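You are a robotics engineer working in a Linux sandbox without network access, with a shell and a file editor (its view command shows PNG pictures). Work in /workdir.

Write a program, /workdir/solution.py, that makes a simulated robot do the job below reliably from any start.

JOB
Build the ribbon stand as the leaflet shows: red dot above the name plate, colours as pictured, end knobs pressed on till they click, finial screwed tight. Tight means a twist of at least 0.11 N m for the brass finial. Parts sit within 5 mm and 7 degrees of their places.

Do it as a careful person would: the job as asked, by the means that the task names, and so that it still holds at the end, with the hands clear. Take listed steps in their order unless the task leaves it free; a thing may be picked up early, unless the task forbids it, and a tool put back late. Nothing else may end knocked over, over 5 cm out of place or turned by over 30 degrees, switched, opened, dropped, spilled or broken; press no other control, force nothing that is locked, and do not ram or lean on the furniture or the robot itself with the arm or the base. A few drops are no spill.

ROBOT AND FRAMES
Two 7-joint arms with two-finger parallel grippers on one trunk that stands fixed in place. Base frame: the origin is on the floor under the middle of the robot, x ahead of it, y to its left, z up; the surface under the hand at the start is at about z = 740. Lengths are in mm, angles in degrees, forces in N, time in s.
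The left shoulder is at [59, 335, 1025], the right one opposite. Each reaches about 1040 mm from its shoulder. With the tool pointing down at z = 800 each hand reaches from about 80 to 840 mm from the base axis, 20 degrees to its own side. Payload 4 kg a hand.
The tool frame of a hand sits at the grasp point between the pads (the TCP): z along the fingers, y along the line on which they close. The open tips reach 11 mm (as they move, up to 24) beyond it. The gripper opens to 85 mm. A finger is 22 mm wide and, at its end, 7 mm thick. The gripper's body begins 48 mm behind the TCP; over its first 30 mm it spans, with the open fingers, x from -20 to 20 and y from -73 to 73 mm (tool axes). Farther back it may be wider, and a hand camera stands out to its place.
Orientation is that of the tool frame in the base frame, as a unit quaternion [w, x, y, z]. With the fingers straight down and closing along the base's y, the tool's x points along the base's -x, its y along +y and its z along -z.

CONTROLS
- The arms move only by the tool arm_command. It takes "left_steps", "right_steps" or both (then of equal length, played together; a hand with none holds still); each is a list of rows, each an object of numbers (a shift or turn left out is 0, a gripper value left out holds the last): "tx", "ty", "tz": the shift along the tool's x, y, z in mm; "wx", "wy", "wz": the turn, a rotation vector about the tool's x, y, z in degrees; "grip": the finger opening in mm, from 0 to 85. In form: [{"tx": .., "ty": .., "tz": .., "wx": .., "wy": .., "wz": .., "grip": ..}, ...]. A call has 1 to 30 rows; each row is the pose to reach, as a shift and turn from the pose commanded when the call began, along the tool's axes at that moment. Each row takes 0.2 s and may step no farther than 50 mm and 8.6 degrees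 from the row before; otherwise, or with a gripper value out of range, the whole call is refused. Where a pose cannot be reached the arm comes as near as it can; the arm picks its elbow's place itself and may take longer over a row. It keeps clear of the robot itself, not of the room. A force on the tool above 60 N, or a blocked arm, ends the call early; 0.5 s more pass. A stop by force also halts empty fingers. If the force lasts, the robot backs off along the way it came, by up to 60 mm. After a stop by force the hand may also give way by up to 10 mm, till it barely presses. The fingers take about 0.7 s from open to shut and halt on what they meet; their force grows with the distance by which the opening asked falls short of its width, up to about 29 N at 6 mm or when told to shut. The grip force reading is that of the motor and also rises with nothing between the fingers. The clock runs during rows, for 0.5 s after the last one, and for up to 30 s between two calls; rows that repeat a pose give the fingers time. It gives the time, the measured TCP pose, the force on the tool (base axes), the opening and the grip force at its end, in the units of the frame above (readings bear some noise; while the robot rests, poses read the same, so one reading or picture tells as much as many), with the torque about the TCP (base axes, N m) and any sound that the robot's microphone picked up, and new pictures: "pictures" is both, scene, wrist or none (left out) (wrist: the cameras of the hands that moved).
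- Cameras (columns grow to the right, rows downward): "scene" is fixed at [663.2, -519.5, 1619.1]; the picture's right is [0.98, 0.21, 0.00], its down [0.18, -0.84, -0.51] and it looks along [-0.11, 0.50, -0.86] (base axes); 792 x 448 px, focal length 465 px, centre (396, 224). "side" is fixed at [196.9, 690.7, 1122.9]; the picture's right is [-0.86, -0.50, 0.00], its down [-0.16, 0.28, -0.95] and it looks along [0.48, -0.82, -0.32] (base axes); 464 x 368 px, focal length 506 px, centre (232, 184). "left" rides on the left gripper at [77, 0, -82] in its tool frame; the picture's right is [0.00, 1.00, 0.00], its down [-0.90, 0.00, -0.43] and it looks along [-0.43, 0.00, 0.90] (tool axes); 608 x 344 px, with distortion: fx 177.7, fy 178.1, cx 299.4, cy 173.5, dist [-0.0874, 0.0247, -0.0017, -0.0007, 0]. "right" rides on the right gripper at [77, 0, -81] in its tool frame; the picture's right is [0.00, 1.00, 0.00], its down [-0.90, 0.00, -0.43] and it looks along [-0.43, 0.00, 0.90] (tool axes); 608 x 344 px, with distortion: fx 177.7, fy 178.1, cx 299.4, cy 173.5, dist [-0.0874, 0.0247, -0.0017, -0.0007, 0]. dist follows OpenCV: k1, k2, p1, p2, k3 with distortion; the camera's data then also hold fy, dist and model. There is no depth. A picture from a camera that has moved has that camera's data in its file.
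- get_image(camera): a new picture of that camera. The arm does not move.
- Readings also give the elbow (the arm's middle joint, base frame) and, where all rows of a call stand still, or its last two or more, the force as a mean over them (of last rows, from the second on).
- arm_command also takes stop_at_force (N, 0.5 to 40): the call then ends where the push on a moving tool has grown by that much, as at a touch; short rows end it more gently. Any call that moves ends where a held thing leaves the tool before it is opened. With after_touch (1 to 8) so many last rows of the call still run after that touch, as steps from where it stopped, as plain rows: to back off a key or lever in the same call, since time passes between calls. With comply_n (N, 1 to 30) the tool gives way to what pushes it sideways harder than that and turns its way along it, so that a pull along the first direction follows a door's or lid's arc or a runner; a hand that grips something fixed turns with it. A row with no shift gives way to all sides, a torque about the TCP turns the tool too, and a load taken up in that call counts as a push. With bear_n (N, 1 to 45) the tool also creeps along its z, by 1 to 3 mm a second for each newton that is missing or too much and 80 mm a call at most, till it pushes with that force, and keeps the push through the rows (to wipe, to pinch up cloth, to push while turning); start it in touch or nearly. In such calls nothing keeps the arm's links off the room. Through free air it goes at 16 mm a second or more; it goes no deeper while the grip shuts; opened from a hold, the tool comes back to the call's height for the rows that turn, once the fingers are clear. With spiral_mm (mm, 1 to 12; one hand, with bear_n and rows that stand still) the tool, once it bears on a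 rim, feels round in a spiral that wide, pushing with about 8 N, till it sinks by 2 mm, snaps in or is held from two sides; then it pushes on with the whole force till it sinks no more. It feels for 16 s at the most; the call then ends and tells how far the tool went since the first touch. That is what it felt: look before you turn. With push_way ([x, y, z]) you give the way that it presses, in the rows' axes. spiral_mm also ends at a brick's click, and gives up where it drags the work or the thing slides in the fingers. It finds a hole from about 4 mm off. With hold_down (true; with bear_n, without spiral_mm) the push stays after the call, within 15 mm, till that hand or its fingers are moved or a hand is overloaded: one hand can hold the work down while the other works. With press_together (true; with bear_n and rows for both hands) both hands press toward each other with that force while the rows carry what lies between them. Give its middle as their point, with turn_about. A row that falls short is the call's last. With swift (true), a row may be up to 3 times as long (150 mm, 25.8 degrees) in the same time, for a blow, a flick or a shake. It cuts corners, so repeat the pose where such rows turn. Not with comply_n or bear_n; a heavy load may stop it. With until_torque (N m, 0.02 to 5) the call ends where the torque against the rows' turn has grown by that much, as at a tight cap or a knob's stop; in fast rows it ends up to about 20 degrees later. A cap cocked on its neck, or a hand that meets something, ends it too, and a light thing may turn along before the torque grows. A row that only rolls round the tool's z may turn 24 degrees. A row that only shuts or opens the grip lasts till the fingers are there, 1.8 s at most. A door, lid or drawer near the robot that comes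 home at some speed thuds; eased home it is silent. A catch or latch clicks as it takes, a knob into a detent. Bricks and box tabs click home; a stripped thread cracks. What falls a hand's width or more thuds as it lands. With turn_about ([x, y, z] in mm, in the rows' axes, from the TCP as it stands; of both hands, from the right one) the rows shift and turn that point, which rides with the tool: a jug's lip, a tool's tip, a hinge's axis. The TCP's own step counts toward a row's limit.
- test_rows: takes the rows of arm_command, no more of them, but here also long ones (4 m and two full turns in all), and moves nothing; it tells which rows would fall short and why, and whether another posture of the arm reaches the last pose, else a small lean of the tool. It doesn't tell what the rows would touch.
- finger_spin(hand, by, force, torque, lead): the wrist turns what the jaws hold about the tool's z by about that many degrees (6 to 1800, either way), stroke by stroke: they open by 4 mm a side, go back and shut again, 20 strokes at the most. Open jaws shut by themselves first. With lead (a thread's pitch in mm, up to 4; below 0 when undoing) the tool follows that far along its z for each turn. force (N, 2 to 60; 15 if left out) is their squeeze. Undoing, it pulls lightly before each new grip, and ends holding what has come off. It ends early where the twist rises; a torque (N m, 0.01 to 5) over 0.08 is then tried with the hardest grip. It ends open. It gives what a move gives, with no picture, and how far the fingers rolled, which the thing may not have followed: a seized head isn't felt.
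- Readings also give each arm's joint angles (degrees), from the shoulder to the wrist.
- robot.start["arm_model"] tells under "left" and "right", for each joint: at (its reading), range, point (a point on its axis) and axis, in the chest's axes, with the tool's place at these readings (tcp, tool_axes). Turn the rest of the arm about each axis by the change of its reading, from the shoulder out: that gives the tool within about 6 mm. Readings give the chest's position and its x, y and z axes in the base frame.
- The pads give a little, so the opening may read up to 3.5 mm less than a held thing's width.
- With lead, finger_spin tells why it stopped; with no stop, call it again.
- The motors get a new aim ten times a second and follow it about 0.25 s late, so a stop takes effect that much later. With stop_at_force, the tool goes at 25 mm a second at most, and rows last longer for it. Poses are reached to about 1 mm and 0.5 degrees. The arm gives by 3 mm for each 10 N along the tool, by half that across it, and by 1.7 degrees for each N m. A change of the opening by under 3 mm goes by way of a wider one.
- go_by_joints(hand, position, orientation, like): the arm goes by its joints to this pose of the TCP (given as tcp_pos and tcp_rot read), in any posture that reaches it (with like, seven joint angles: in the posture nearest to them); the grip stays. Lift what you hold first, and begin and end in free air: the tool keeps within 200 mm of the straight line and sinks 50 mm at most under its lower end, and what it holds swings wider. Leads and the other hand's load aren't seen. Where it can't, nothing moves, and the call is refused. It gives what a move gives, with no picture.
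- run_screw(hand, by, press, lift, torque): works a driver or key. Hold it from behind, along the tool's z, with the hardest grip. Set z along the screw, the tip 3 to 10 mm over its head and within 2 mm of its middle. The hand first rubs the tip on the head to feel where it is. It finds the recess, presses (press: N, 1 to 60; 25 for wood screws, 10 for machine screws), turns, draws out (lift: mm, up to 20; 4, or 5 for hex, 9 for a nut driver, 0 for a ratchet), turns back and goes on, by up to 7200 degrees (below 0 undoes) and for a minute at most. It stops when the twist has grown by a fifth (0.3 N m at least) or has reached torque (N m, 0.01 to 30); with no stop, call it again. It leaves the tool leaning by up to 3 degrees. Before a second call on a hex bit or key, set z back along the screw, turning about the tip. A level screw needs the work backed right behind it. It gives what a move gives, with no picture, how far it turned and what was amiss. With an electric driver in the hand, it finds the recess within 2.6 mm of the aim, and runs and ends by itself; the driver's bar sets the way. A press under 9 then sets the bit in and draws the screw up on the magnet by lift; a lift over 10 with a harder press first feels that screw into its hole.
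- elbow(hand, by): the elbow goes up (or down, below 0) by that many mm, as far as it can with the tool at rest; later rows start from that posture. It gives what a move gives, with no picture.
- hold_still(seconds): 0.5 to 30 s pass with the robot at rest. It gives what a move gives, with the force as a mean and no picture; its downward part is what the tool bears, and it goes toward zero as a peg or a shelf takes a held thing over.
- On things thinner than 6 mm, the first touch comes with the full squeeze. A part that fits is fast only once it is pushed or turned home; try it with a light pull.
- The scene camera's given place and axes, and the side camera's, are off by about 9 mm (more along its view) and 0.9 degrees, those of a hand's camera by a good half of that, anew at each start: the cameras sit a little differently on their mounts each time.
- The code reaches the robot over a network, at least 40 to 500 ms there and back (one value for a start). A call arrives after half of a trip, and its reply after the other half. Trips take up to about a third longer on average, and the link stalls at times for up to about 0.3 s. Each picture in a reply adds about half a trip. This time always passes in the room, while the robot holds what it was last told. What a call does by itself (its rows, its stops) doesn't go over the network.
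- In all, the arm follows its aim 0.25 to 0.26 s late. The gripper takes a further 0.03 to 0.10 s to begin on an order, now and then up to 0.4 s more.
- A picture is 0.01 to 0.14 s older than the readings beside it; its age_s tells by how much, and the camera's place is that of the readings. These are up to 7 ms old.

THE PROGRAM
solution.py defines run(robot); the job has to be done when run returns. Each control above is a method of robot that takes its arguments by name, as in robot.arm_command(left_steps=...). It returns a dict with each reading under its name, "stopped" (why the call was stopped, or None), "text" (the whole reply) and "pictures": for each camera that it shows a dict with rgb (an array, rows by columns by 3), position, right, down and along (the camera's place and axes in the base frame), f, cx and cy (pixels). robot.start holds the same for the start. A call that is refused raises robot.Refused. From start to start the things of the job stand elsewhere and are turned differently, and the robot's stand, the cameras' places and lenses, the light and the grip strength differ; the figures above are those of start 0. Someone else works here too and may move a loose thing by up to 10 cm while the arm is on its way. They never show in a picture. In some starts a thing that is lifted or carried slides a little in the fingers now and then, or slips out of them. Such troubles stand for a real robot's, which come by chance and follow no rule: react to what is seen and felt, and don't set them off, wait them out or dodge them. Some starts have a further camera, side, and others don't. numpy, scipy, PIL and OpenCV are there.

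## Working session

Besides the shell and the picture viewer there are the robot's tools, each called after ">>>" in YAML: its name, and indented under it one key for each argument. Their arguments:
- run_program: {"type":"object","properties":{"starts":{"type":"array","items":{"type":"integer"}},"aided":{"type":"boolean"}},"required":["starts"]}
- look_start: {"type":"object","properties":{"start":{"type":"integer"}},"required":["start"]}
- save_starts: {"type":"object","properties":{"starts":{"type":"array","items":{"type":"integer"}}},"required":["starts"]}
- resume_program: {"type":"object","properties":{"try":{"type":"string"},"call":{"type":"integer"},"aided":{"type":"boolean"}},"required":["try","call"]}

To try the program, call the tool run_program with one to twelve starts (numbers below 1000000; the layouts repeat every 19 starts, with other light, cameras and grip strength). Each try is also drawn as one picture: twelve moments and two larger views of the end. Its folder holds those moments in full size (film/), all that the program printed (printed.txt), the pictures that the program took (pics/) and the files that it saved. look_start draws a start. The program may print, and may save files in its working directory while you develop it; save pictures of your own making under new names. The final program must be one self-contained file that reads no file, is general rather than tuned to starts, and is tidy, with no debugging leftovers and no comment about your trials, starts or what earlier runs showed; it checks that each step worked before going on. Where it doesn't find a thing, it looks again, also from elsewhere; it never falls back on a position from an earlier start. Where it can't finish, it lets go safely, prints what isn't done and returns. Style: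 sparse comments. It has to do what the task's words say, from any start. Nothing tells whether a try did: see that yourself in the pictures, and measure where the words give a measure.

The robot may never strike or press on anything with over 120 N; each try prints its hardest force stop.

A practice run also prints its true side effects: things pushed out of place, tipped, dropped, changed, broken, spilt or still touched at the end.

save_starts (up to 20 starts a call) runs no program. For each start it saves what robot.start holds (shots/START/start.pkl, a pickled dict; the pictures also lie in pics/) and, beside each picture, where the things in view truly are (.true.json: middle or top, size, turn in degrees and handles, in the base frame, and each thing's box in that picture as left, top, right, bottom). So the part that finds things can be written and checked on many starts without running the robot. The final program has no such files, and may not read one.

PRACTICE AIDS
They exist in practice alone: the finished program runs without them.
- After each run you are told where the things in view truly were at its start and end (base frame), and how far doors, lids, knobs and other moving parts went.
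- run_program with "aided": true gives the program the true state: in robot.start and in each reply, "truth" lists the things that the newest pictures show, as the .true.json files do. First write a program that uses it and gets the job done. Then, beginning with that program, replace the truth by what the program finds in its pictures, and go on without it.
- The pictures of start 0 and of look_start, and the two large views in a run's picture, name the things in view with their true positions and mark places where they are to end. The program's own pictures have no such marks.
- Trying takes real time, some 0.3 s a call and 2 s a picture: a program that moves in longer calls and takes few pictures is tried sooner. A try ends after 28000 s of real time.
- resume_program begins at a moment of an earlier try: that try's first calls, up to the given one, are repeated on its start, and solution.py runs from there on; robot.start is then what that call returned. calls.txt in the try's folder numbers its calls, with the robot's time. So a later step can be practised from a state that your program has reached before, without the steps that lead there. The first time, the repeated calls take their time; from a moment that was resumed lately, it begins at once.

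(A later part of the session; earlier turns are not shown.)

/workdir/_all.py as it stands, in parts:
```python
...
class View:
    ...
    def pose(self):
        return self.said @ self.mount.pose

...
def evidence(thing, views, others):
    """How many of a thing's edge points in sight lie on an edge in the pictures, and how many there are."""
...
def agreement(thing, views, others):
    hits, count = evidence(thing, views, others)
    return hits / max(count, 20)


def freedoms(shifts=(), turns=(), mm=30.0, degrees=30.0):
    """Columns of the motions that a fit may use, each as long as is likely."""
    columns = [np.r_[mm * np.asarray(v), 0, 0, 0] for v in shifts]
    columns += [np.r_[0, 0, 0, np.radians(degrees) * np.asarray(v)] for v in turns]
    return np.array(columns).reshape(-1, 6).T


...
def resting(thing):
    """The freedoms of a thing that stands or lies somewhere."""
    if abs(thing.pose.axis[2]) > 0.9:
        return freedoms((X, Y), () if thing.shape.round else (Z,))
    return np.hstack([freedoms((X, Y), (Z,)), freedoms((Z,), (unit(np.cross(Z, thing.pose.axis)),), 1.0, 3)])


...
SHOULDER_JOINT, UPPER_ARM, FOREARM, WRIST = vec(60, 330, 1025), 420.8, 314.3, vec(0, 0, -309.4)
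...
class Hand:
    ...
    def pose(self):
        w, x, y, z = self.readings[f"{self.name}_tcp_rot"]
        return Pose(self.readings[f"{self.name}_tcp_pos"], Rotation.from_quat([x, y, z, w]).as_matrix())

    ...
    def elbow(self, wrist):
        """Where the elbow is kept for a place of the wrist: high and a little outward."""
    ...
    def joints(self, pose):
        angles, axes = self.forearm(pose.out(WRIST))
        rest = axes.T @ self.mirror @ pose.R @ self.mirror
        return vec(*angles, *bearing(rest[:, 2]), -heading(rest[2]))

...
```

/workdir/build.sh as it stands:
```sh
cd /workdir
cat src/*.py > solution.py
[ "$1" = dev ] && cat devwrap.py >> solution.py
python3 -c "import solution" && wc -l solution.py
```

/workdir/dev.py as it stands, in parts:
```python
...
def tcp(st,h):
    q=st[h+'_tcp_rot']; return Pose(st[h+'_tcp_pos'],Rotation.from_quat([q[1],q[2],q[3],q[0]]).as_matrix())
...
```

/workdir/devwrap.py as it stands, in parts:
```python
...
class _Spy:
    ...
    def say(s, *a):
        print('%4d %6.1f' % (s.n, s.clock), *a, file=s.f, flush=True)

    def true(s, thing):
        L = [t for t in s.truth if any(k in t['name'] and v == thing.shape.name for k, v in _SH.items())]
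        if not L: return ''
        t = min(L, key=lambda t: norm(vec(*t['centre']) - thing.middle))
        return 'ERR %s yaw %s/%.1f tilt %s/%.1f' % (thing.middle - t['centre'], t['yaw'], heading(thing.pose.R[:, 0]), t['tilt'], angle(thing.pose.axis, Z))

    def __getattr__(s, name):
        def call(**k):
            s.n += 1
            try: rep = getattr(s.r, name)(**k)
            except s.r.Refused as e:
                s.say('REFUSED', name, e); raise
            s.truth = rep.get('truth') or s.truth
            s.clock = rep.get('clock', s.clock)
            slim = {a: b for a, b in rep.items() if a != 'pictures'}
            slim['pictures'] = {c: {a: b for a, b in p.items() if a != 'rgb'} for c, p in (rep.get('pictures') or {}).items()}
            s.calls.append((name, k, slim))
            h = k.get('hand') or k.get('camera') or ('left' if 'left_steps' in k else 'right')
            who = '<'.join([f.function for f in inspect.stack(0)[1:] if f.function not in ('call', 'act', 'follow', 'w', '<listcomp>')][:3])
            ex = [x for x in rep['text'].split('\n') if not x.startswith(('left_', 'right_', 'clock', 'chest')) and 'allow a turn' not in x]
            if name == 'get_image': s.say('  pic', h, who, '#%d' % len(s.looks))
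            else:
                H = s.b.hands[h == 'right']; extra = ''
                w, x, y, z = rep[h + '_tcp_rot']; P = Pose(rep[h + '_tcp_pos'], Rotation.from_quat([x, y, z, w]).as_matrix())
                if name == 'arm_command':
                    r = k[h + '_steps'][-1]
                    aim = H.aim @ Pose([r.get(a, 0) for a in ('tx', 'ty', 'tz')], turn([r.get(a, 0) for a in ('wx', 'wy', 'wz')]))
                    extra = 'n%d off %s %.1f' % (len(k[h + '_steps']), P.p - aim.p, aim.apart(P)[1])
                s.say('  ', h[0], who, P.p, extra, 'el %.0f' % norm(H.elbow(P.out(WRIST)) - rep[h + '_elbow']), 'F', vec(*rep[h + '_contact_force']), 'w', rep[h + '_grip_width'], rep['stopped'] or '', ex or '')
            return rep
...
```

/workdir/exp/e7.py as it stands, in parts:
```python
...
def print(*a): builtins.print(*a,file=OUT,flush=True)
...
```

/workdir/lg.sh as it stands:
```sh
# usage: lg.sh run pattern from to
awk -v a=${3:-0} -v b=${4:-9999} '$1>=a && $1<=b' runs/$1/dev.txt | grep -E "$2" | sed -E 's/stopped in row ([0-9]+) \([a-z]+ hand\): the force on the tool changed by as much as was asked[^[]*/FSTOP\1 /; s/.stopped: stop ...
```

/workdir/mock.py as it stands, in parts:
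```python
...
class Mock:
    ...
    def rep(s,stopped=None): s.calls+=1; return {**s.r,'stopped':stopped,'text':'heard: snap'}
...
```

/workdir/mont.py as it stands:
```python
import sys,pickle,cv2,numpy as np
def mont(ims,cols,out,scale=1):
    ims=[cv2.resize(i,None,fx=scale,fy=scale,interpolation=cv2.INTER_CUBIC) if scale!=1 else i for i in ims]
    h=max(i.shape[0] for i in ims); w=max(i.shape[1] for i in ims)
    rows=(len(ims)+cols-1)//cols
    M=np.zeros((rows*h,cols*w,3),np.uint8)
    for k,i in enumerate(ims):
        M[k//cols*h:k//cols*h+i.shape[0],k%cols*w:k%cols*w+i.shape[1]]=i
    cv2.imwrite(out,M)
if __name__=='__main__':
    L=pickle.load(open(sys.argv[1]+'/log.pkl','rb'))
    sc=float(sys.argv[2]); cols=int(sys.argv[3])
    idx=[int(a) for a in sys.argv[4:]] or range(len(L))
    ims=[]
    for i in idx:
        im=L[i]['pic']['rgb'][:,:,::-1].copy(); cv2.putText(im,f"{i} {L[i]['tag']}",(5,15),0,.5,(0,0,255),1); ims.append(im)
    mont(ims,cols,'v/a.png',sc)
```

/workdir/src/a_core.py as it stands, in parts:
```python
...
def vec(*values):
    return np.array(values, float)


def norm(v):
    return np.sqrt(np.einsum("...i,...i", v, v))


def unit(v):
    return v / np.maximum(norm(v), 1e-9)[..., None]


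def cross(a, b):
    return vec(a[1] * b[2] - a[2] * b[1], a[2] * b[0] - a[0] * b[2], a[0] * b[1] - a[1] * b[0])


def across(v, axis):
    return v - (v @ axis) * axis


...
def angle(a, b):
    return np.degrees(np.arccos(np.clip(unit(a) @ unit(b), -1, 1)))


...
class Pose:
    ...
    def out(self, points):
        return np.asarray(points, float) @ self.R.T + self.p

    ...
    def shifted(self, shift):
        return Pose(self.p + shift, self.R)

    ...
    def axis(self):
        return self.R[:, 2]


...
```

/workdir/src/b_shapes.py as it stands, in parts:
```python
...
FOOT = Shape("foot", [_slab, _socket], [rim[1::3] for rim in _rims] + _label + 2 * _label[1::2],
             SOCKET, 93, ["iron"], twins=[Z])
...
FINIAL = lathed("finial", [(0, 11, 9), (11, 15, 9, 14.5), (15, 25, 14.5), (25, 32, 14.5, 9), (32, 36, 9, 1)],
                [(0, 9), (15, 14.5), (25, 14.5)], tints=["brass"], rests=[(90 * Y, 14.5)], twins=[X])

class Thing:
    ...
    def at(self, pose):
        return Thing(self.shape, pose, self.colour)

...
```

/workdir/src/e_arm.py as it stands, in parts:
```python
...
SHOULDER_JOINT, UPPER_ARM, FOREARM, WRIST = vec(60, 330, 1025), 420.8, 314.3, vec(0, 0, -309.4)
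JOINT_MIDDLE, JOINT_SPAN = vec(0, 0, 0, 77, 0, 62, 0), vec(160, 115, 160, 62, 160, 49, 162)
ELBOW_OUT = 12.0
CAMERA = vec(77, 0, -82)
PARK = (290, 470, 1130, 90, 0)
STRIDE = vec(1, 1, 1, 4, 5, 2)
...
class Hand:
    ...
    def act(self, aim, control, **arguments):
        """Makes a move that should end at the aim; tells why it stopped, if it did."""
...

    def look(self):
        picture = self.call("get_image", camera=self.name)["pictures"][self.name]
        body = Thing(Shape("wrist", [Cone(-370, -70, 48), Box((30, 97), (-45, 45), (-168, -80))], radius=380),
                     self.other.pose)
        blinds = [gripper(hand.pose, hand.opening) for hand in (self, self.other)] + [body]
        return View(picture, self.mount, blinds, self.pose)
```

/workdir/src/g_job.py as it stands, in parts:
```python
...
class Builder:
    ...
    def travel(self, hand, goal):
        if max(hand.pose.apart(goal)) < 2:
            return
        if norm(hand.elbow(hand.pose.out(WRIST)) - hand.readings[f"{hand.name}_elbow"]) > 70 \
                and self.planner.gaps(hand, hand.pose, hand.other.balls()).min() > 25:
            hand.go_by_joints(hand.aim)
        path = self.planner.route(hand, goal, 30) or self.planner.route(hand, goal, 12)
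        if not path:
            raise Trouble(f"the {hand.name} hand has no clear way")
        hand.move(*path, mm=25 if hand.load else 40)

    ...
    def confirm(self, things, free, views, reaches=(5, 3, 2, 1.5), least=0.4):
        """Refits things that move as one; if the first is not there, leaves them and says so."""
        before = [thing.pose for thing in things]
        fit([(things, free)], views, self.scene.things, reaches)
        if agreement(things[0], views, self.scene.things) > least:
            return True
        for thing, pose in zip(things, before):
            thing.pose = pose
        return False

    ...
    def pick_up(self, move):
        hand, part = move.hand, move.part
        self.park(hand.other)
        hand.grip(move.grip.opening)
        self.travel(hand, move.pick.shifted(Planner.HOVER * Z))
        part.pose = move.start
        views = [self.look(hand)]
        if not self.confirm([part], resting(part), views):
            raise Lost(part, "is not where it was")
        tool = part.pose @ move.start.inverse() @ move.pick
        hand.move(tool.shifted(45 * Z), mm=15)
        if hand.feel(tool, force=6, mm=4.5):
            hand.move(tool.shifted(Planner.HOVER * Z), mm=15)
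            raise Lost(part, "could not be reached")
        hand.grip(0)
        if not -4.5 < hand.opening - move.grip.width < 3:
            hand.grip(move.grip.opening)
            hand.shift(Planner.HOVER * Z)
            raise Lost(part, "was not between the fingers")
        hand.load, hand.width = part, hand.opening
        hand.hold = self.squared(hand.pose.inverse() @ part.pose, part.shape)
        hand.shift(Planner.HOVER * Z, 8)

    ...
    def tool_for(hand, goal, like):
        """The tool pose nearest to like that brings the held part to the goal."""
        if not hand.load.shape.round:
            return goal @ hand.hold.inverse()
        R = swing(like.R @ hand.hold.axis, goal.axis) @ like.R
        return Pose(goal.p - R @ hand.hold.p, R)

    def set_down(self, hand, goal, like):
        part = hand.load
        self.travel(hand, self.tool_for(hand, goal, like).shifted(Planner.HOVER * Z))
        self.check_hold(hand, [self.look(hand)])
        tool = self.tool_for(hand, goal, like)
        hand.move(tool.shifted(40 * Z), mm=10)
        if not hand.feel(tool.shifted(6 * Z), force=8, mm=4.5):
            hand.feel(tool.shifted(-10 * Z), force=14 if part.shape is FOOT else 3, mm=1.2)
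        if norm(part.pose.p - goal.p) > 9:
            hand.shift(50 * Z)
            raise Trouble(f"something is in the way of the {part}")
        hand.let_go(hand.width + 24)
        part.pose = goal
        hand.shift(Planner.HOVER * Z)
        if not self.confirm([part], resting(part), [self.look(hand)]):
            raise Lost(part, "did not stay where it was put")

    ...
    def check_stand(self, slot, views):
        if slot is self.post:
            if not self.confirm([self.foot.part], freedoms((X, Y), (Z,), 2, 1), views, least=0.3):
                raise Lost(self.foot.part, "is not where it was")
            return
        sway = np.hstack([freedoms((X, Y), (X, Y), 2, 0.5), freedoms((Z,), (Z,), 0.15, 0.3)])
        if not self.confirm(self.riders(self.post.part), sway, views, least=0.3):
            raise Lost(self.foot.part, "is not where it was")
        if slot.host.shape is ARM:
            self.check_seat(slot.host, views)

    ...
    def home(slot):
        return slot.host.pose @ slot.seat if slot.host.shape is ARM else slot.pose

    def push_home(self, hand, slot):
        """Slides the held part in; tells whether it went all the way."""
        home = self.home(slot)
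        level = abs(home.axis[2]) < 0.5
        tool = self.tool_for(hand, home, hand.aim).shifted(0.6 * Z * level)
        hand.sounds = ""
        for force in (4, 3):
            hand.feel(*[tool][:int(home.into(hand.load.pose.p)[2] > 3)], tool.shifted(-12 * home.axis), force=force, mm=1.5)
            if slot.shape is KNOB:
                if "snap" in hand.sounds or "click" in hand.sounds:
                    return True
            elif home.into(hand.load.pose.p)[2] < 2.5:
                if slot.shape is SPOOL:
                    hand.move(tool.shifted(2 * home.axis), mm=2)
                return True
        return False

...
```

```bash
cd /workdir && sh lg.sh 010_start2 "." 49 60;  sh lg.sh 010_start2 "finial|TROUBLE" 61 ; echo; sh lg.sh 010_start10 "=====|post|TROUBLE|set_down" 0 300 | cut -d' ' -f2,4-; sh lg.sh 010_start13 . 96 102
```

```text
 49 134.4 pic right look<look<insert #14
 49 134.4 confirm foot True agree 0.60/351 moved 0.3 0.4 ERR [-0.6 -0.5 0. ] yaw 91.0/91.2 tilt 0/0.0
 49 134.4 confirm post True agree 0.91/244 moved 0.7 0.0 ERR [0.5 -0.2 -0.7] yaw 91.0/90.8 tilt 0/0.0
 49 134.4 ===== finial
 49 134.4 PICK finial right grip 0 [620.3 -160.9 740. ]
 50 142.8 l move<travel<park [345.7 418.1 1145.4] n30 off [-1.1 -1.1 -1.4] 0.2 el 47 F [0. -0.1 1.1] w 51.9 
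 51 144.2 l move<travel<park [289.8 471.1 1130.7] n3 off [-0.2 1.1 0.7] 0.4 el 41 F [0. 0.5 0.3] w 51.9 
 52 145.7 r grip<pick_up<fetch [481.2 -113.8 837.2] n2 off [-0.6 -0.1 0.7] 0.3 el 44 F [0.9 0.3 -0.3] w 53.1 
 53 152.1 r move<travel<pick_up [620.4 -160.5 835.7] n28 off [0.1 0.4 -0.1] 0.4 el 3 F [0.3 0.4 -0.8] w 53.1 
 54 152.1 pic right look<look<pick_up #15
 54 152.1 confirm finial True agree 0.83/90 moved 0.6 0.0 ERR [0.8 0.3 0. ] yaw -152.0/0.0 tilt 0/0.0
 55 154.0 r move<pick_up<fetch [620.2 -160.8 815.3] n4 off [-0.6 -0.1 -0.5] 0.4 el 2 F [0.2 -0.2 0.7] w 53.1 
 56 156.8 r feel<pick_up<fetch [620.1 -160.9 771.1] n10 off [-0.7 -0.2 0.3] 0.3 el 3 F [0. 0.1 -0.2] w 53.1 
 57 158.3 r grip<pick_up<fetch [620.2 -161. 771.5] n2 off [-0.3 -0.2 0.5] 0.2 el 2 F [-0.3 -0.4 -0.2] w 29.5 
 58 161.2 r move<shift<pick_up [620.4 -160.1 837.3] n11 off [0.1 0.8 1.1] 0.1 el 3 F [-0.2 -0.5 -1.3] w 29.5 
 59 163.5 r move<travel<insert [617.2 -163.8 958.2] n15 off [14.7 -127.7 -65.6] 29.3 el 3 F [-0.4 -0.1 2.2] w 0.0 stopped in row 8 (right hand): the held thing left the tool; the commanded pose is now
 59 163.5 TROUBLE the finial slipped out of the fingers
 60 169.3 r move<travel<park [290.5 -471. 1128.5] n24 off [0.5 -1. -1.5] 0.2 el 69 F [0.5 -0.1 0.3] w 0.0 
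 70 195.5 confirm finial False agree 0.02/409 moved 0.0 0.0 ERR [-32.9 -12.9 189.7] yaw -67.0/-0.0 tilt 74/0.6
 90 257.9 confirm finial False agree 0.02/595 moved 0.0 0.0 ERR [-32.9 -12.9 189.7] yaw -67.0/-0.0 tilt 74/0.6
 90 257.9 TROUBLE the finial is not to be found
 102 290.0 confirm finial False agree 0.03/409 moved 0.0 0.0 ERR [-32.9 -12.9 189.7] yaw -67.0/-0.0 tilt 74/0.6
 121 349.0 confirm finial False agree 0.02/584 moved 0.0 0.0 ERR [-32.9 -12.9 189.7] yaw -67.0/-0.0 tilt 74/0.6
 121 349.0 ===== finial
 121 349.0 PICK finial right grip 0 [616.9 -163.9 926.7]
 126 364.4 confirm finial False agree 0.17/91 moved 0.0 0.0 ERR [-32.9 -12.9 189.7] yaw -67.0/-0.0 tilt 74/0.6
 126 364.4 TROUBLE the finial is not where it was
 137 396.7 confirm finial False agree 0.01/364 moved 0.0 0.0 ERR [-32.9 -12.9 189.7] yaw -67.0/-0.0 tilt 74/0.6
 157 458.1 confirm finial False agree 0.01/650 moved 0.0 0.0 ERR [-32.9 -12.9 189.7] yaw -67.0/-0.0 tilt 74/0.6
 157 458.1 TROUBLE the finial is not to be found
 168 487.7 confirm finial False agree 0.01/368 moved 0.0 0.0 ERR [-32.9 -12.9 189.7] yaw -67.0/-0.0 tilt 74/0.6
 189 558.8 confirm finial False agree 0.00/645 moved 0.0 0.0 ERR [-32.9 -12.9 189.7] yaw -67.0/-0.0 tilt 74/0.6
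 189 558.8 ===== finial
 189 558.8 PICK finial right grip 0 [616.9 -163.9 926.7]
 194 573.4 confirm finial False agree 0.15/91 moved 0.0 0.0 ERR [-32.9 -12.9 189.7] yaw -67.0/-0.0 tilt 74/0.6
 194 573.4 TROUBLE the finial is not where it was

31 ===== foot
40 l move<travel<set_down [546.1 25.2 843.6] n8 off [0.2 -0.7 0.2] 0.3 el 18 F [1.4 0.5 -16.7] w 42.6 
41 pic left look<look<set_down #11
42 l move<set_down<place_foot [546.6 23.3 820.9] n5 off [0.7 -1.1 -0.4] 0.2 el 19 F [-1.4 1. -16.9] w 42.6 
43 l feel<set_down<place_foot [545.7 25.7 786.8] n8 off [-0.2 1.3 -0.5] 0.2 el 21 F [-0.2 0.2 -17.1] w 42.6 
44 l feel<set_down<place_foot [546. 22.6 778.3] n14 off [0.1 -1.8 7. ] 0.3 el 19 F [-2.7 -0.5 -4.8] w 42.6 
45 l grip<let_go<set_down [544.9 24.8 775.2] n2 off [-1.1 2.2 -3.1] 0.4 el 21 F [0.8 0.2 0.4] w 66.7 
46 l move<shift<set_down [546.2 24. 836.3] n7 off [1.3 -0.8 -3.9] 0.1 el 18 F [-1. 1.7 -0.4] w 66.7 
47 pic left look<look<set_down #12
47 ===== post
47 PICK post left grip 0 [398.3 291.1 740. ]
50 confirm post True agree 0.83/215 moved 0.6 0.2 ERR [-0.1 0.4 0. ] yaw -157.0/-156.9 tilt 0/0.0
58 hold post agree 0.71/195 moved 0.8 0.1 ERR [0.8 0.2 0.1] yaw 90.0/90.2 tilt 0/0.1
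64 confirm post True agree 0.87/242 moved 0.2 0.1 ERR [-0.7 0.3 0.1] yaw 91.0/90.4 tilt 0/0.1
64 ===== finial
77 confirm post True agree 0.87/323 moved 0.6 0.1 ERR [-0.4 0.5 0. ] yaw 91.0/90.4 tilt 0/0.1
83 confirm post True agree 0.82/271 moved 0.5 0.0 ERR [0.2 0.4 -0. ] yaw 91.0/90.4 tilt 0/0.1
92 ===== arm for the pink spool
106 confirm post True agree 0.88/321 moved 0.6 0.2 ERR [-0.4 -0.4 -0. ] yaw 91.0/90.4 tilt 0/0.2
113 confirm post True agree 0.91/323 moved 0.3 0.1 ERR [0.1 0.5 -0. ] yaw 90.0/90.3 tilt 0/0.2
120 confirm post True agree 0.91/322 moved 0.2 0.1 ERR [0. 0.6 -0. ] yaw 90.0/90.3 tilt 0/0.2
126 confirm post True agree 0.89/287 moved 0.2 0.2 ERR [-0.1 -0. -0.1] yaw 90.0/90.3 tilt 0/0.2
126 ===== arm for the blue spool
140 confirm post True agree 0.74/276 moved 1.2 0.2 ERR [-0.7 -0.8 -0.1] yaw 90.0/90.3 tilt 0/0.4
146 confirm post True agree 0.76/242 moved 0.4 0.2 ERR [-0.9 -0.1 -0.2] yaw 90.0/90.2 tilt 0/0.2
146 ===== arm for the gold spool
160 confirm post True agree 0.78/196 moved 2.0 0.6 ERR [-0.3 1. -0.5] yaw 90.0/90.2 tilt 0/0.6
166 confirm post True agree 0.77/154 moved 0.4 0.4 ERR [0. 0.7 -0.4] yaw 90.0/90.3 tilt 0/0.3
166 ===== arm for the red spool
180 confirm post True agree 0.69/127 moved 1.2 0.2 ERR [-0.7 -0.2 -0.4] yaw 90.0/90.4 tilt 0/0.2
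186 confirm post True agree 0.70/87 moved 1.0 0.6 ERR [-0.3 0.3 -0.4] yaw 90.0/90.4 tilt 0/0.6
186 ===== red spool
201 confirm post True agree 0.77/66 moved 0.7 0.3 ERR [-0.7 0.2 -0.4] yaw 90.0/90.4 tilt 0/0.6
209 confirm post True agree 0.84/55 moved 1.8 0.7 ERR [-0.3 0.6 -0.5] yaw 91.0/90.5 tilt 0/0.4
209 ===== gold spool
223 confirm post True agree 0.81/150 moved 1.0 0.6 ERR [-0.4 1.3 -0.5] yaw 91.0/90.5 tilt 0/0.2
231 confirm post True agree 0.81/138 moved 0.9 0.2 ERR [0.2 0.1 -0.5] yaw 90.0/90.4 tilt 0/0.3
231 ===== blue spool
248 confirm post True agree 0.77/103 moved 2.6 1.2 ERR [-0.1 -0.1 -0.4] yaw 90.0/90.6 tilt 0/0.9
256 confirm post True agree 0.66/105 moved 1.1 1.0 ERR [-0.4 0.1 -0.5] yaw 90.0/90.7 tilt 0/0.9
256 ===== pink spool
270 confirm post True agree 0.75/143 moved 0.5 0.6 ERR [0.2 1.2 -0.6] yaw 90.0/90.6 tilt 0/0.5
278 confirm post True agree 0.73/104 moved 1.1 0.8 ERR [0.2 0.1 -0.9] yaw 90.0/90.1 tilt 0/0.9
278 ===== knob for the red spool
292 confirm post False agree 0.57/21 moved 0.0 0.0 ERR [0.2 0.1 -0.9] yaw 90.0/90.1 tilt 0/0.9
292 TROUBLE the foot is not where it was
295 r move<travel<set_down [539.1 -139.6 832.2] n29 off [1.1 0.8 -0.7] 0.2 el 92 F [-0.2 -0.2 -0.1] w 28.3 
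296 pic right look<look<set_down #70
297 r move<set_down<put_aside [537.4 -140.7 807.1] n5 off [-0.6 0.3 -0.4] 0.1 el 94 F [-0.9 0.9 0.2] w 28.3 
298 r feel<set_down<put_aside [537.2 -141.1 773.5] n8 off [-0.8 -0.1 -0. ] 0.1 el 97 F [0.4 0.2 -1.1] w 28.3 
299 r feel<set_down<put_aside [537.7 -140.7 768.1] n14 off [-0.3 0.3 10.6] 0.2 el 98 F [-0.4 0.2 0.4] w 28.3 FSTOP8 ["stopped in row 8 (right hand): the force on the tool changed by as much as 
300 r grip<let_go<set_down [537.8 -140.7 768.1] n2 off [0.1 0. 0. ] 0.0 el 98 F [0.2 0. 0.1] w 52.6 
 96 440.0 r move<travel<pick_up [491.1 272.7 872.9] n23 off [0.9 -1.1 -2.9] 0.2 el 136 F [1.1 -1. 0.3] w 39.5 
 97 440.0 pic right look<look<pick_up #23
 97 440.0 confirm arm True agree 0.64/103 moved 0.3 0.0 ERR [-0. -1. 0.] yaw -85.0/95.2 tilt 0/0.0
 98 442.0 r move<pick_up<fetch [488.6 273.8 856. ] n4 off [-1.7 0.2 0.2] 0.1 el 135 F [0.4 1. -0.4] w 39.5 
 99 444.9 r feel<pick_up<fetch [489.3 273.6 811.2] n11 off [-1. 0. 0.4] 0.4 el 140 F [0.7 -1.2 -0.2] w 39.5 
 100 446.5 r grip<pick_up<fetch [489.3 273.5 811.2] n2 off [-0.5 -0.1 0.2] 0.2 el 140 F [-0.5 0.1 0.2] w 14.5 
 101 449.5 r move<shift<pick_up [489.7 274.7 876.5] n11 off [0.1 1.2 0.4] 0.1 el 131 F [1. -0.1 0.4] w 14.5 
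 102 449.5 REFUSED go_by_joints it found no way there; nothing moved
 102 449.5 TROUBLE the right arm cannot do that: it found no way there; nothing moved
```

```bash
cd /workdir && cat > t2.py <<'E'
from dev import *
def swv(h,r):
    m=np.diag([1,1 if h=='left' else -1,1.]); P=tcp(r,h); W=m@P.out(WRIST)-SHOULDER_JOINT; E=m@vec(*r[h+'_elbow'])-SHOULDER_JOINT
    u=unit(W); up=unit(across(Z,u)); return np.degrees(np.arctan2(E@cross(up,u),E@up)),90-angle(u,Z)
for run in ['010_start9','010_start13']:
    calls,looks=pickle.load(open(f'runs/{run}/log.pkl','rb'))
    last={'left':12,'right':12}
    for i,(n,k,r) in enumerate(calls):
        if n=='get_image': continue
        h=k.get('hand') or ('left' if 'left_steps' in k else 'right')
        s,el=swv(h,r)
        if abs(s-last[h])>13:
            H=Hand(None,r,h)
            print(i+1,n[:5],h[0],'%.0f->%.0f el %.0f'%(last[h],s,el),vec(*r[h+'_joint angles']).round(),H.joints(H.pose).round()[4:],vec(*r[h+'_elbow']).round(),'dz %.0f'%(H.elbow(H.pose.out(WRIST))[2]-r[h+'_elbow'][2]))
        last[h]=s
s=pickle.load(open('shots/0/start.pkl','rb'))
print([j['range'] for j in s['arm_model']['left']['joints']] if 'joints' in s['arm_model']['left'] else s['arm_model']['left'])
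E
python3 t2.py
```

```text
2 arm_c r 12->31 el 41 [ -7.  29. -49.  61.  22.  98. 145.] [  9.  95. 155.] [ 260. -365. 1393.] dz 17
4 go_by r 31->11 el 57 [-148.    9. -124.   96.    8.   90.  114.] [  7.  90. 111.] [  -1. -350. 1441.] dz -0
5 arm_c l 10->-33 el 35 [-174.  -30. -123.   79.  -38.  100.  139.] [ -9.  85. 109.] [ 272.  291. 1388.] dz 24
7 go_by l -33->14 el 35 [-42.  24. -26.  79.  -9.  85. 109.] [ -9.  85. 109.] [ 182.  448. 1411.] dz 1
12 arm_c l 3->31 el 33 [ -1.  35. -48.  68.  18.  91.  86.] [ 3. 89. 97.] [ 298.  342. 1370.] dz 22
15 go_by l 39->14 el 33 [  9.  30. -22.  69.   4.  91. 140.] [  4.  91. 141.] [ 265.  301. 1390.] dz 2
19 arm_c r 11->-34 el 35 [-174.  -31. -122.   78.  -38.  100.  139.] [ -9.  85. 109.] [ 278. -293. 1381.] dz 30
21 go_by r -34->14 el 35 [-42.  24. -26.  79.  -9.  85. 109.] [ -9.  85. 109.] [ 185. -448. 1411.] dz 0
26 arm_c r 2->30 el 33 [ -0.  35. -45.  68.  16.  91.  87.] [ 3. 89. 97.] [ 299. -338. 1372.] dz 19
29 go_by r 38->14 el 33 [  9.  30. -22.  69.   4.  91. 140.] [  4.  91. 141.] [ 267. -301. 1390.] dz 3
41 arm_c r 1->21 el 9 [ 42.  44. -29. 102.  65.  53. -13.] [58. 47. -9.] [ 280. -138. 1330.] dz 10
51 arm_c l 16->2 el 57 [-31.  -6.   0.  97.  -0.  89. 122.] [  6.  90. 111.] [  18.  313. 1443.] dz -3
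53 arm_c r 21->38 el 13 [-29.  50. -50.  94.  28.  50.  64.] [-5. 46. 91.] [ 334. -493. 1298.] dz 49
59 go_by r 38->13 el 13 [-12.  40. -18.  95.  -5.  45.  91.] [-5. 45. 91.] [ 320. -389. 1350.] dz 0
98 arm_c r 16->-1 el 56 [-46.  -6. -13.  97.  -3.  89. 122.] [  5.  89. 109.] [  23. -304. 1443.] dz -2
107 arm_c l 16->3 el 7 [-12.  54.  -1.  71. -51.  90. -49.] [-43.  85. -54.] [ 390.  406. 1274.] dz -5
109 arm_c r -1->31 el 20 [ 35.  41. -45.  90.  60.  71.  -0.] [45. 60.  9.] [ 286. -181. 1343.] dz 30
120 go_by r 31->13 el 20 [ 49.  35. -20.  90.  45.  60.   9.] [45. 60.  8.] [ 221. -154. 1373.] dz -0
127 arm_c r 5->23 el 14 [-14.  37. -38. 116. -57.  32. -36.] [-67.  41. -29.] [ 300. -393. 1361.] dz 20
130 arm_c l -1->26 el 22 [ 15.  32. -49. 119.  76.  69.  42.] [70. 57. 46.] [ 272.  281. 1385.] dz 22
139 go_by r 35->13 el -1 [ -6.  49. -16. 113. -92.  46. -22.] [-92.  46. -22.] [ 373. -372. 1302.] dz 2
143 go_by l 26->13 el 22 [ 30.  25. -27. 119.  70.  57.  46.] [70. 57. 46.] [ 217.  246. 1405.] dz 3
150 arm_c l 20->3 el -1 [-12.  61.  -2.  72. -51.  85. -43.] [-43.  80. -48.] [ 418.  412. 1227.] dz -4
152 arm_c r -0->25 el 12 [ 41.  45. -34.  95.  62.  60.  -7.] [52. 52. -1.] [ 287. -145. 1327.] dz 17
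168 arm_c r 25->1 el 57 [-34.  -6.  -2.  97.  -0.  89. 122.] [  6.  90. 112.] [  20. -310. 1443.] dz -2
170 arm_c l 4->28 el 9 [  9.  48. -36.  94.  -7.  43.  85.] [-27.  46. 101.] [ 372.  288. 1306.] dz 24
177 go_by l 29->13 el 8 [ 22.  46. -18.  93. -26.  44. 105.] [-27.  44. 105.] [ 339.  221. 1322.] dz 1
178 arm_c l 13->-5 el -4 [-12.  57.   8.  91. -69.  81.   4.] [-56.  67.  -4.] [ 404.  412. 1252.] dz -3
179 arm_c r 1->18 el 10 [ 51.  48. -22.  84.  53.  59.   1.] [48. 56.  4.] [ 260.  -95. 1313.] dz 4
192 arm_c r 18->41 el 8 [-21.  56. -50.  90.  21.  34.  51.] [-28.  36.  90.] [ 381. -462. 1261.] dz 58
198 go_by r 40->16 el 8 [ -5.  46. -19.  91. -25.  35.  88.] [-28.  36.  90.] [ 364. -368. 1316.] dz 3
201 arm_c l 2->15 el 29 [ 13.  20. -40. 120.  84.  31.  55.] [83. 29. 56.] [ 199.  304. 1421.] dz 4
215 arm_c l 15->50 el 7 [ 16.  64. -58.  80.  29.  46.  54.] [-25.  45.  93.] [ 422.  234. 1217.] dz 79
221 go_by l 49->14 el 8 [ 35.  50. -16.  82. -23.  44.  92.] [-24.  44.  92.] [ 325.  151. 1299.] dz 0
222 arm_c l 14->-7 el 11 [ -6.  49.  11.  71. -59. 100. -44.] [-44.  89. -52.] [ 376.  370. 1298.] dz -3
224 arm_c r 1->32 el 14 [ 47.  48. -42.  85.  90.  83.  18.] [77. 69. 19.] [ 276. -110. 1311.] dz 30
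235 go_by l -8->13 el 3 [-18.  59. -14.  70. -43.  84. -51.] [-43.  84. -51.] [ 400.  448. 1244.] dz 1
236 arm_c l 13->-7 el 57 [-73.  -7. -35.  96.  -4.  90. 128.] [  7.  90. 111.] [  40.  280. 1444.] dz -4
238 go_by r 31->13 el 14 [ 61.  42. -17.  86.  77.  68.  19.] [77. 69. 19.] [ 201.  -92. 1341.] dz 1
239 arm_c r 13->35 el 7 [-31.  58. -41.  77.   8.  42.  65.] [-24.  44.  87.] [ 361. -518. 1253.] dz 35
245 go_by r 35->15 el 7 [-20.  52. -16.  77. -22.  43.  86.] [-24.  44.  87.] [ 370. -448. 1286.] dz 2
247 go_by l -7->10 el 57 [-148.    9. -124.   95.    8.   90.  114.] [  7.  90. 111.] [  -2.  349. 1442.] dz -2
248 arm_c l 10->-8 el 35 [-131.  -11. -153.  118.   -2.   24.  127.] [40. 31. 84.] [ 103.  254. 1438.] dz -4
262 go_by l -8->13 el 35 [ -9.  15. -46. 117.  40.  30.  84.] [39. 30. 84.] [ 157.  353. 1435.] dz -0
263 arm_c l 13->41 el 6 [-18.  70. -42.  45.  13.  86. 112.] [-13.  87. 124.] [ 432.  455. 1174.] dz 33
269 go_by l 41->16 el 7 [-10.  65. -14.  46. -12.  86. 124.] [-13.  86. 125.] [ 432.  404. 1208.] dz 1
270 arm_c l 16->-3 el -2 [-12.  58.   5.  80. -60.  83. -20.] [-48.  73. -28.] [ 410.  413. 1246.] dz -6
271 arm_c r 1->20 el 10 [ 49.  48. -25.  84.  54.  60.   0.] [48. 56.  4.] [ 266.  -95. 1305.] dz 12
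282 arm_c r 20->47 el 9 [-26.  56. -58. 101.  27.  36.  55.] [-31.  37. 105.] [ 368. -490. 1264.] dz 79
288 go_by r 46->15 el 10 [ -5.  42. -20. 102. -28.  37. 103.] [-30.  37. 104.] [ 337. -359. 1340.] dz 3
292 arm_c l 1->25 el 19 [ 26.  34. -44. 113.  72.  71.  41.] [66. 61. 45.] [ 271.  235. 1377.] dz 19
304 arm_c l 25->53 el 10 [-11.  59. -65. 104.  32.  42.  60.] [-28.  41. 114.] [ 412.  406. 1245.] dz 103
310 go_by l 54->13 el 10 [ 13.  40. -19. 105. -28.  41. 113.] [-28.  41. 114.] [ 326.  272. 1349.] dz -0
311 arm_c l 13->-13 el 6 [ -4.  56.  17.  69. -62. 100. -44.] [-42.  87. -54.] [ 408.  363. 1259.] dz 1
313 arm_c r 2->26 el 18 [ 45.  44. -34.  79.  54.  70.   6.] [43. 64. 12.] [ 271. -131. 1329.] dz 18
322 go_by l -14->13 el 3 [-21.  60. -14.  66. -40.  87. -51.] [-40.  87. -52.] [ 397.  464. 1237.] dz -1
323 arm_c l 13->-7 el 57 [-76.  -7. -37.  96.  -4.  90. 129.] [  6.  90. 111.] [  41.  279. 1442.] dz -2
325 arm_c r 25->44 el 8 [-13.  61. -51.  79.  20.  45.  62.] [-24.  46.  93.] [ 410. -419. 1235.] dz 61
331 go_by r 45->13 el 8 [  4.  51. -15.  79. -24.  47.  93.] [-24.  47.  93.] [ 382. -314. 1291.] dz 3
335 go_by l -7->10 el 57 [-148.    9. -124.   96.    7.   90.  114.] [  6.  90. 111.] [   3.  348. 1439.] dz 1
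336 arm_c l 10->-11 el 33 [-110.  -15. -150.  112.   30.   39.   75.] [52. 53. 51.] [  83.  219. 1430.] dz -1
345 go_by l -11->14 el 33 [ 18.  17. -39. 112.  52.  53.  51.] [52. 53. 51.] [ 178.  300. 1426.] dz 3
5 arm_c l 10->-34 el 35 [-174.  -31. -122.   78.  -38.  100.  140.] [ -9.  85. 109.] [ 276.  291. 1384.] dz 27
7 go_by l -34->13 el 35 [-42.  24. -27.  79.  -9.  85. 108.] [ -9.  85. 109.] [ 182.  446. 1412.] dz -0
12 arm_c l 3->31 el 33 [ -0.  35. -46.  68.  16.  91.  87.] [ 3. 89. 97.] [ 300.  341. 1372.] dz 20
15 go_by l 39->15 el 33 [ 10.  30. -22.  69.   5.  91. 140.] [  4.  91. 141.] [ 268.  301. 1388.] dz 4
19 arm_c r 9->-34 el 35 [-174.  -31. -122.   79.  -38.  100.  140.] [ -9.  85. 109.] [ 275. -290. 1383.] dz 28
21 go_by r -34->14 el 35 [-42.  24. -26.  80.  -9.  85. 109.] [ -9.  85. 109.] [ 178. -449. 1412.] dz 0
26 arm_c r 4->31 el 33 [ -1.  35. -47.  68.  17.  91.  86.] [ 3. 89. 97.] [ 300. -340. 1370.] dz 22
29 go_by r 39->14 el 33 [  9.  30. -23.  69.   5.  91. 140.] [  4.  91. 140.] [ 265. -302. 1389.] dz 3
40 arm_c l -1->14 el 13 [ 18.  47. -16.  76.  14.  59.  53.] [14. 59. 53.] [ 353.  241. 1315.] dz -1
49 arm_c l 14->-22 el 21 [ 15.  56.  29.  34.  -4.  88. -76.] [ 31.  91. -89.] [ 400.  244. 1260.] dz 4
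56 arm_c r 1->25 el 9 [ 28.  42. -37. 117.  89.  42. -25.] [ 83.  31. -24.] [ 312. -205. 1339.] dz 22
65 arm_c l -24->9 el 57 [ 13.  -8.  36.  98.   5.  90. 110.] [  7.  90. 107.] [   6.  350. 1440.] dz 1
74 arm_c r 19->50 el 26 [ 28.  57. -51.  28.  42. 104.  39.] [11. 99. 48.] [ 374. -169. 1258.] dz 26
85 arm_c r 49->-10 el 57 [-89.  -8. -48.  96.  -6.  90. 132.] [  6.  90. 112.] [  51. -268. 1439.] dz 1
88 finge l -13->10 el 26 [ 22.  37. -11.  64.   7.  78.  59.] [11. 78. 56.] [ 298.  241. 1361.] dz -1
95 go_by r -10->11 el 57 [-148.    9. -123.   96.    7.   90.  114.] [  6.  90. 112.] [  -1. -350. 1440.] dz 0
96 arm_c r 11->-30 el 11 [-105.  -57. -146.   62.  -14.   43.  -32.] [ 44.  49. -67.] [ 133.   17. 1255.] dz 19
{'at': [-10.45, 30.46, -47.37, 78.29, 22.19, 80.7, 143.55], 'range': [[-175.0, 175.0], [-126.0, 126.0], [-175.0, 175.0], [2.0, 145.0], [-175.0, 175.0], [-117.0, 117.0], [-175.0, 175.0]], 'point': [[60.0, 330.0, -128.4], [59.0, 335.3, 0.0], [162.8, 360.9, 181.3], [264.5, 375.3, 365.0], [426.8, 248.1, 333.8], [510.8, 185.9, 316.7], [510.7, 185.6, 149.2]], 'axis': [[0.0, 0.0, -1.0], [-0.1813, 0.9834, 0.0], [0.4986, 0.0919, 0.8619], [0.5009, 0.781, -0.373], [0.7939, -0.5862, -0.1614], [0.5939, 0.8045, -0.0003], [0.0001, -0.0004, -1.0]], 'slides': [False, False, False, False, False, False, False], 'tcp': [510.7, 185.6, 7.2], 'tool_axes': [[-1.0, -0.0002, -0.0001], [-0.0002, 1.0, -0.0004], [0.0001, -0.0004, -1.0]]}
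```

```bash
cd /workdir && python3 - <<'E'
s=open('devwrap.py').read()
s=s.replace("and 'allow a turn' not in x]","and 'allow a turn' not in x and not x.startswith('stopped')]")
s=s.replace("rep['stopped'] or '', ex or '')","(rep['stopped'] or '').replace('the force on the tool changed by as much as was asked', 'FSTOP').replace('stopped in ', '').split('; the commanded')[0], ex or '')")
open('devwrap.py','w').write(s)
E
cat > lg.sh <<'E'
# usage: lg.sh run pattern from to
awk -v a=${3:-0} -v b=${4:-9999} '$1>=a && $1<=b' runs/$1/dev.txt | grep -E "$2" | sed -E 's/ \((left|right) hand\)//; s/  +/ /g; s/\[ /[/g' | cut -d' ' -f2,4- | cut -c1-${W:-170}
E
W=135 sh lg.sh 010_start10 "confirm|hold|feel|move<insert" 104 126; grep -n -i -A1 -E "knob|snap" runs/008_start9/printed.txt | cut -c1-220 | tail -22
```

```text
106 confirm post True agree 0.88/321 moved 0.6 0.2 ERR [-0.4 -0.4 -0. ] yaw 91.0/90.4 tilt 0/0.2
106 hold arm agree 0.48/130 moved 4.0 1.1 ERR [1. 0.9 -0.1] yaw 45.0/-90.7 tilt 90/88.6
107 l move<insert<do [544.2 110.8 942.3] n8 off [-0.3 -0.3 -0.9] 0.3 el 36 F [0.4 0.8 0.6] w 14.7 
108 l feel<push_home<insert [545. 83.2 943.5] n30 off [0.2 16.2 -0.4] 0.3 el 33 F [-0.4 1.4 -1.4] w 14.7 stopped in row 22: the force o
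109 l feel<push_home<insert [545. 82.8 943.3] n13 off [0.2 18.7 -0.6] 0.2 el 33 F [0.4 0.2 -0.5] w 14.7 stopped in row 4: the force on 
113 confirm post True agree 0.91/323 moved 0.3 0.1 ERR [0.1 0.5 -0. ] yaw 90.0/90.3 tilt 0/0.2
113 hold arm agree 0.56/120 moved 0.3 0.2 ERR [0.3 1.1 0.5] yaw -66.0/138.3 tilt 91/90.2
114 l move<insert<do [545.5 110.1 942.7] n9 off [0.3 -0.9 -0.5] 0.3 el 37 F [-0.3 -0.6 -1. ] w 14.7 
115 l feel<push_home<insert [545.6 80.7 943.6] n30 off [0.2 13.8 -0.3] 0.3 el 30 F [-0.6 0.3 -1.4] w 14.7 stopped in row 24: the force 
116 l feel<push_home<insert [545.8 80.7 943.1] n12 off [0.4 16.7 -0.8] 0.2 el 30 F [-0.1 1.3 -0.2] w 14.7 stopped in row 3: the force o
120 confirm post True agree 0.91/322 moved 0.2 0.1 ERR [0. 0.6 -0. ] yaw 90.0/90.3 tilt 0/0.2
120 hold arm agree 0.55/117 moved 0.7 0.2 ERR [0.7 0.9 -0.1] yaw 63.0/63.2 tilt 90/90.3
121 l move<insert<do [544.3 111.2 943. ] n9 off [-0.9 0.2 0.7] 0.3 el 34 F [0. -0.7 -0.5] w 14.7 
122 l feel<push_home<insert [545.4 70.2 944.4] n30 off [-0. 3.3 0.1] 0.3 el 30 F [0.9 1.7 0.2] w 14.7 stopped in row 30: the force on t
126 confirm post True agree 0.89/287 moved 0.2 0.2 ERR [-0.1 -0. -0.1] yaw 90.0/90.3 tilt 0/0.2
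126 confirm arm True agree 0.59/166 moved 0.5 0.7 ERR [-0.9 0.6 0.3] yaw -98.0/-95.4 tilt 91/90.8
```

```bash
cd /workdir && python3 - <<'E'
s=open('src/e_arm.py').read()
s=s.replace("PARK = (290, 470, 1130, 90, 0)","PARK = (390, 470, 1110, 90, 0)")
s=s.replace("vec(0, 0, 0, 77, 0, 62, 0), vec(160, 115, 160, 62, 160, 49, 162)","vec(0, 56, 0, 77, 0, 62, 0), vec(160, 44, 160, 62, 160, 49, 162)")
s=s.replace('''    def look(self):
        picture''','''    def raise_elbow(self):
        off = self.elbow(self.pose.out(WRIST)) - self.readings[f"{self.name}_elbow"]
        if norm(off) > 80 and off[2] > 10:
            self.act(self.aim, "elbow", hand=self.name, by=float(off[2]))

    def look(self):
        picture''')
open('src/e_arm.py','w').write(s)
s=open('src/g_job.py').read()
a=s.index("        if norm(hand.elbow(hand.pose.out(WRIST))"); b=s.index("        path = self.planner.route")
s=s[:a]+"        hand.raise_elbow()\n"+s[b:]
s=s.replace("if agreement(things[0], views, self.scene.things) > least:","hits, count = np.sum([evidence(thing, views, self.scene.things) for thing in things], 0)\n        if hits > least * max(count, 20):")
s=s.replace("force=14 if part.shape is FOOT else 3","force=4")
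s=s.replace('''        level = abs(home.axis[2]) < 0.5
        tool = self.tool_for(hand, home, hand.aim).shifted(0.6 * Z * level)
''','''        tool = self.tool_for(hand, home, hand.aim)
''')
s=s.replace("freedoms((Z,), (Z,), 0.15, 0.3)","freedoms((), (Z,), degrees=0.3)")
s=s.replace("if not self.confirm([part], resting(part), views):","if not self.confirm([part], resting(part), views, least=0.3):")
open('src/g_job.py','w').write(s)
s=open('src/b_shapes.py').read()
s=s.replace('rests=[(90 * Y, 14.5)], twins=[X])','rests=[(74 * Y, 14), (-74 * Y, 14)])')
open('src/b_shapes.py','w').write(s)
s=open('devwrap.py').read()
s=s.replace("            s.truth = rep.get('truth') or s.truth\n","            s.truth = rep.get('truth') or s.truth\n")
s=s.replace("ex or '')\n            return rep","""ex or '')
                if H.load and name == 'arm_command' and 'move' in who: s.say('     load', s.true(H.load.at(P @ H.hold)))
            return rep""")
open('devwrap.py','w').write(s)
E
cat > ev.py <<'E'
"""events in runs: loose things moved, slides, slips"""
import pickle,sys,glob,re,numpy as np
for d in sorted(glob.glob('runs/%s_*'%sys.argv[1])):
    calls,looks=pickle.load(open(d+'/log.pkl','rb')); known={}; print(d[5:])
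    for i,(n,k,r) in enumerate(calls):
        if 'left_tcp_pos' in r: tc=np.array([r['left_tcp_pos'],r['right_tcp_pos']]); t0=r['clock']
        for t in r.get('truth') or []:
            c=np.array(t['centre']); L=known.setdefault(t['name'],[]); cap=4 if t['name'] in('spool arm','end knob') else 1
            if not L or min(np.linalg.norm(c-x) for x in L[-1 if cap==1 else 0:])>6:
                if len(L)>=cap and np.linalg.norm(tc-c,axis=1).min()>(75 if 'post' in t['name'] else 45): print('   moved',i+1,t0,t['name'],L[-1] if cap==1 else '',c,'yaw',t['yaw'],'tilt',t['tilt'])
                L.append(c)
    last=None
    for l in open(d+'/dev.txt'):
        if 'PICK' in l: last=None; what=l.split('PICK')[1].split('[')[0]
        if ' hold ' in l: last=None
        m=re.search(r'load ERR \[(.*?)\].*tilt (\S+)/(\S+)',l)
        if m:
            e=np.array(m[1].split(),float)
            if (np.linalg.norm(e)>2.8 or abs(float(m[2])-float(m[3]))>3) and (last is None or np.linalg.norm(e-last)>2): print('   slide',what,' '.join(l.split()))
            last=e
        if 'TROUBLE' in l: print('  ',' '.join(l.split())[:150])
E
sh build.sh dev; python3 mock.py 0 3 11 14
```

```text
1588 solution.py
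3 OK cpu 12 sim 780 calls 241 pics 80 Rpo0 Rfi0 Lar0 Rar0 Lar0 Rar0 Rsp0 Rsp3 w55 Rsp0 Lsp0 Rkn0 Lkn0 Rkn0 Lkn0
11 OK cpu 8 sim 771 calls 241 pics 80 Lpo0 Lfi1 Lar0 Rar0 Lar0 Rar0 Rsp0 Lsp0 Rsp0 Lsp0 Rkn0 Lkn0 Rkn0 Lkn0
14 OK cpu 13 sim 821 calls 251 pics 80 Lpo0 Rfi0 Lar0 Rar0 Lar1 Rar0 Rsp0 Lsp1 Rsp0 Lsp0 Rkn0 Lkn0 Rkn0 Lkn0
```

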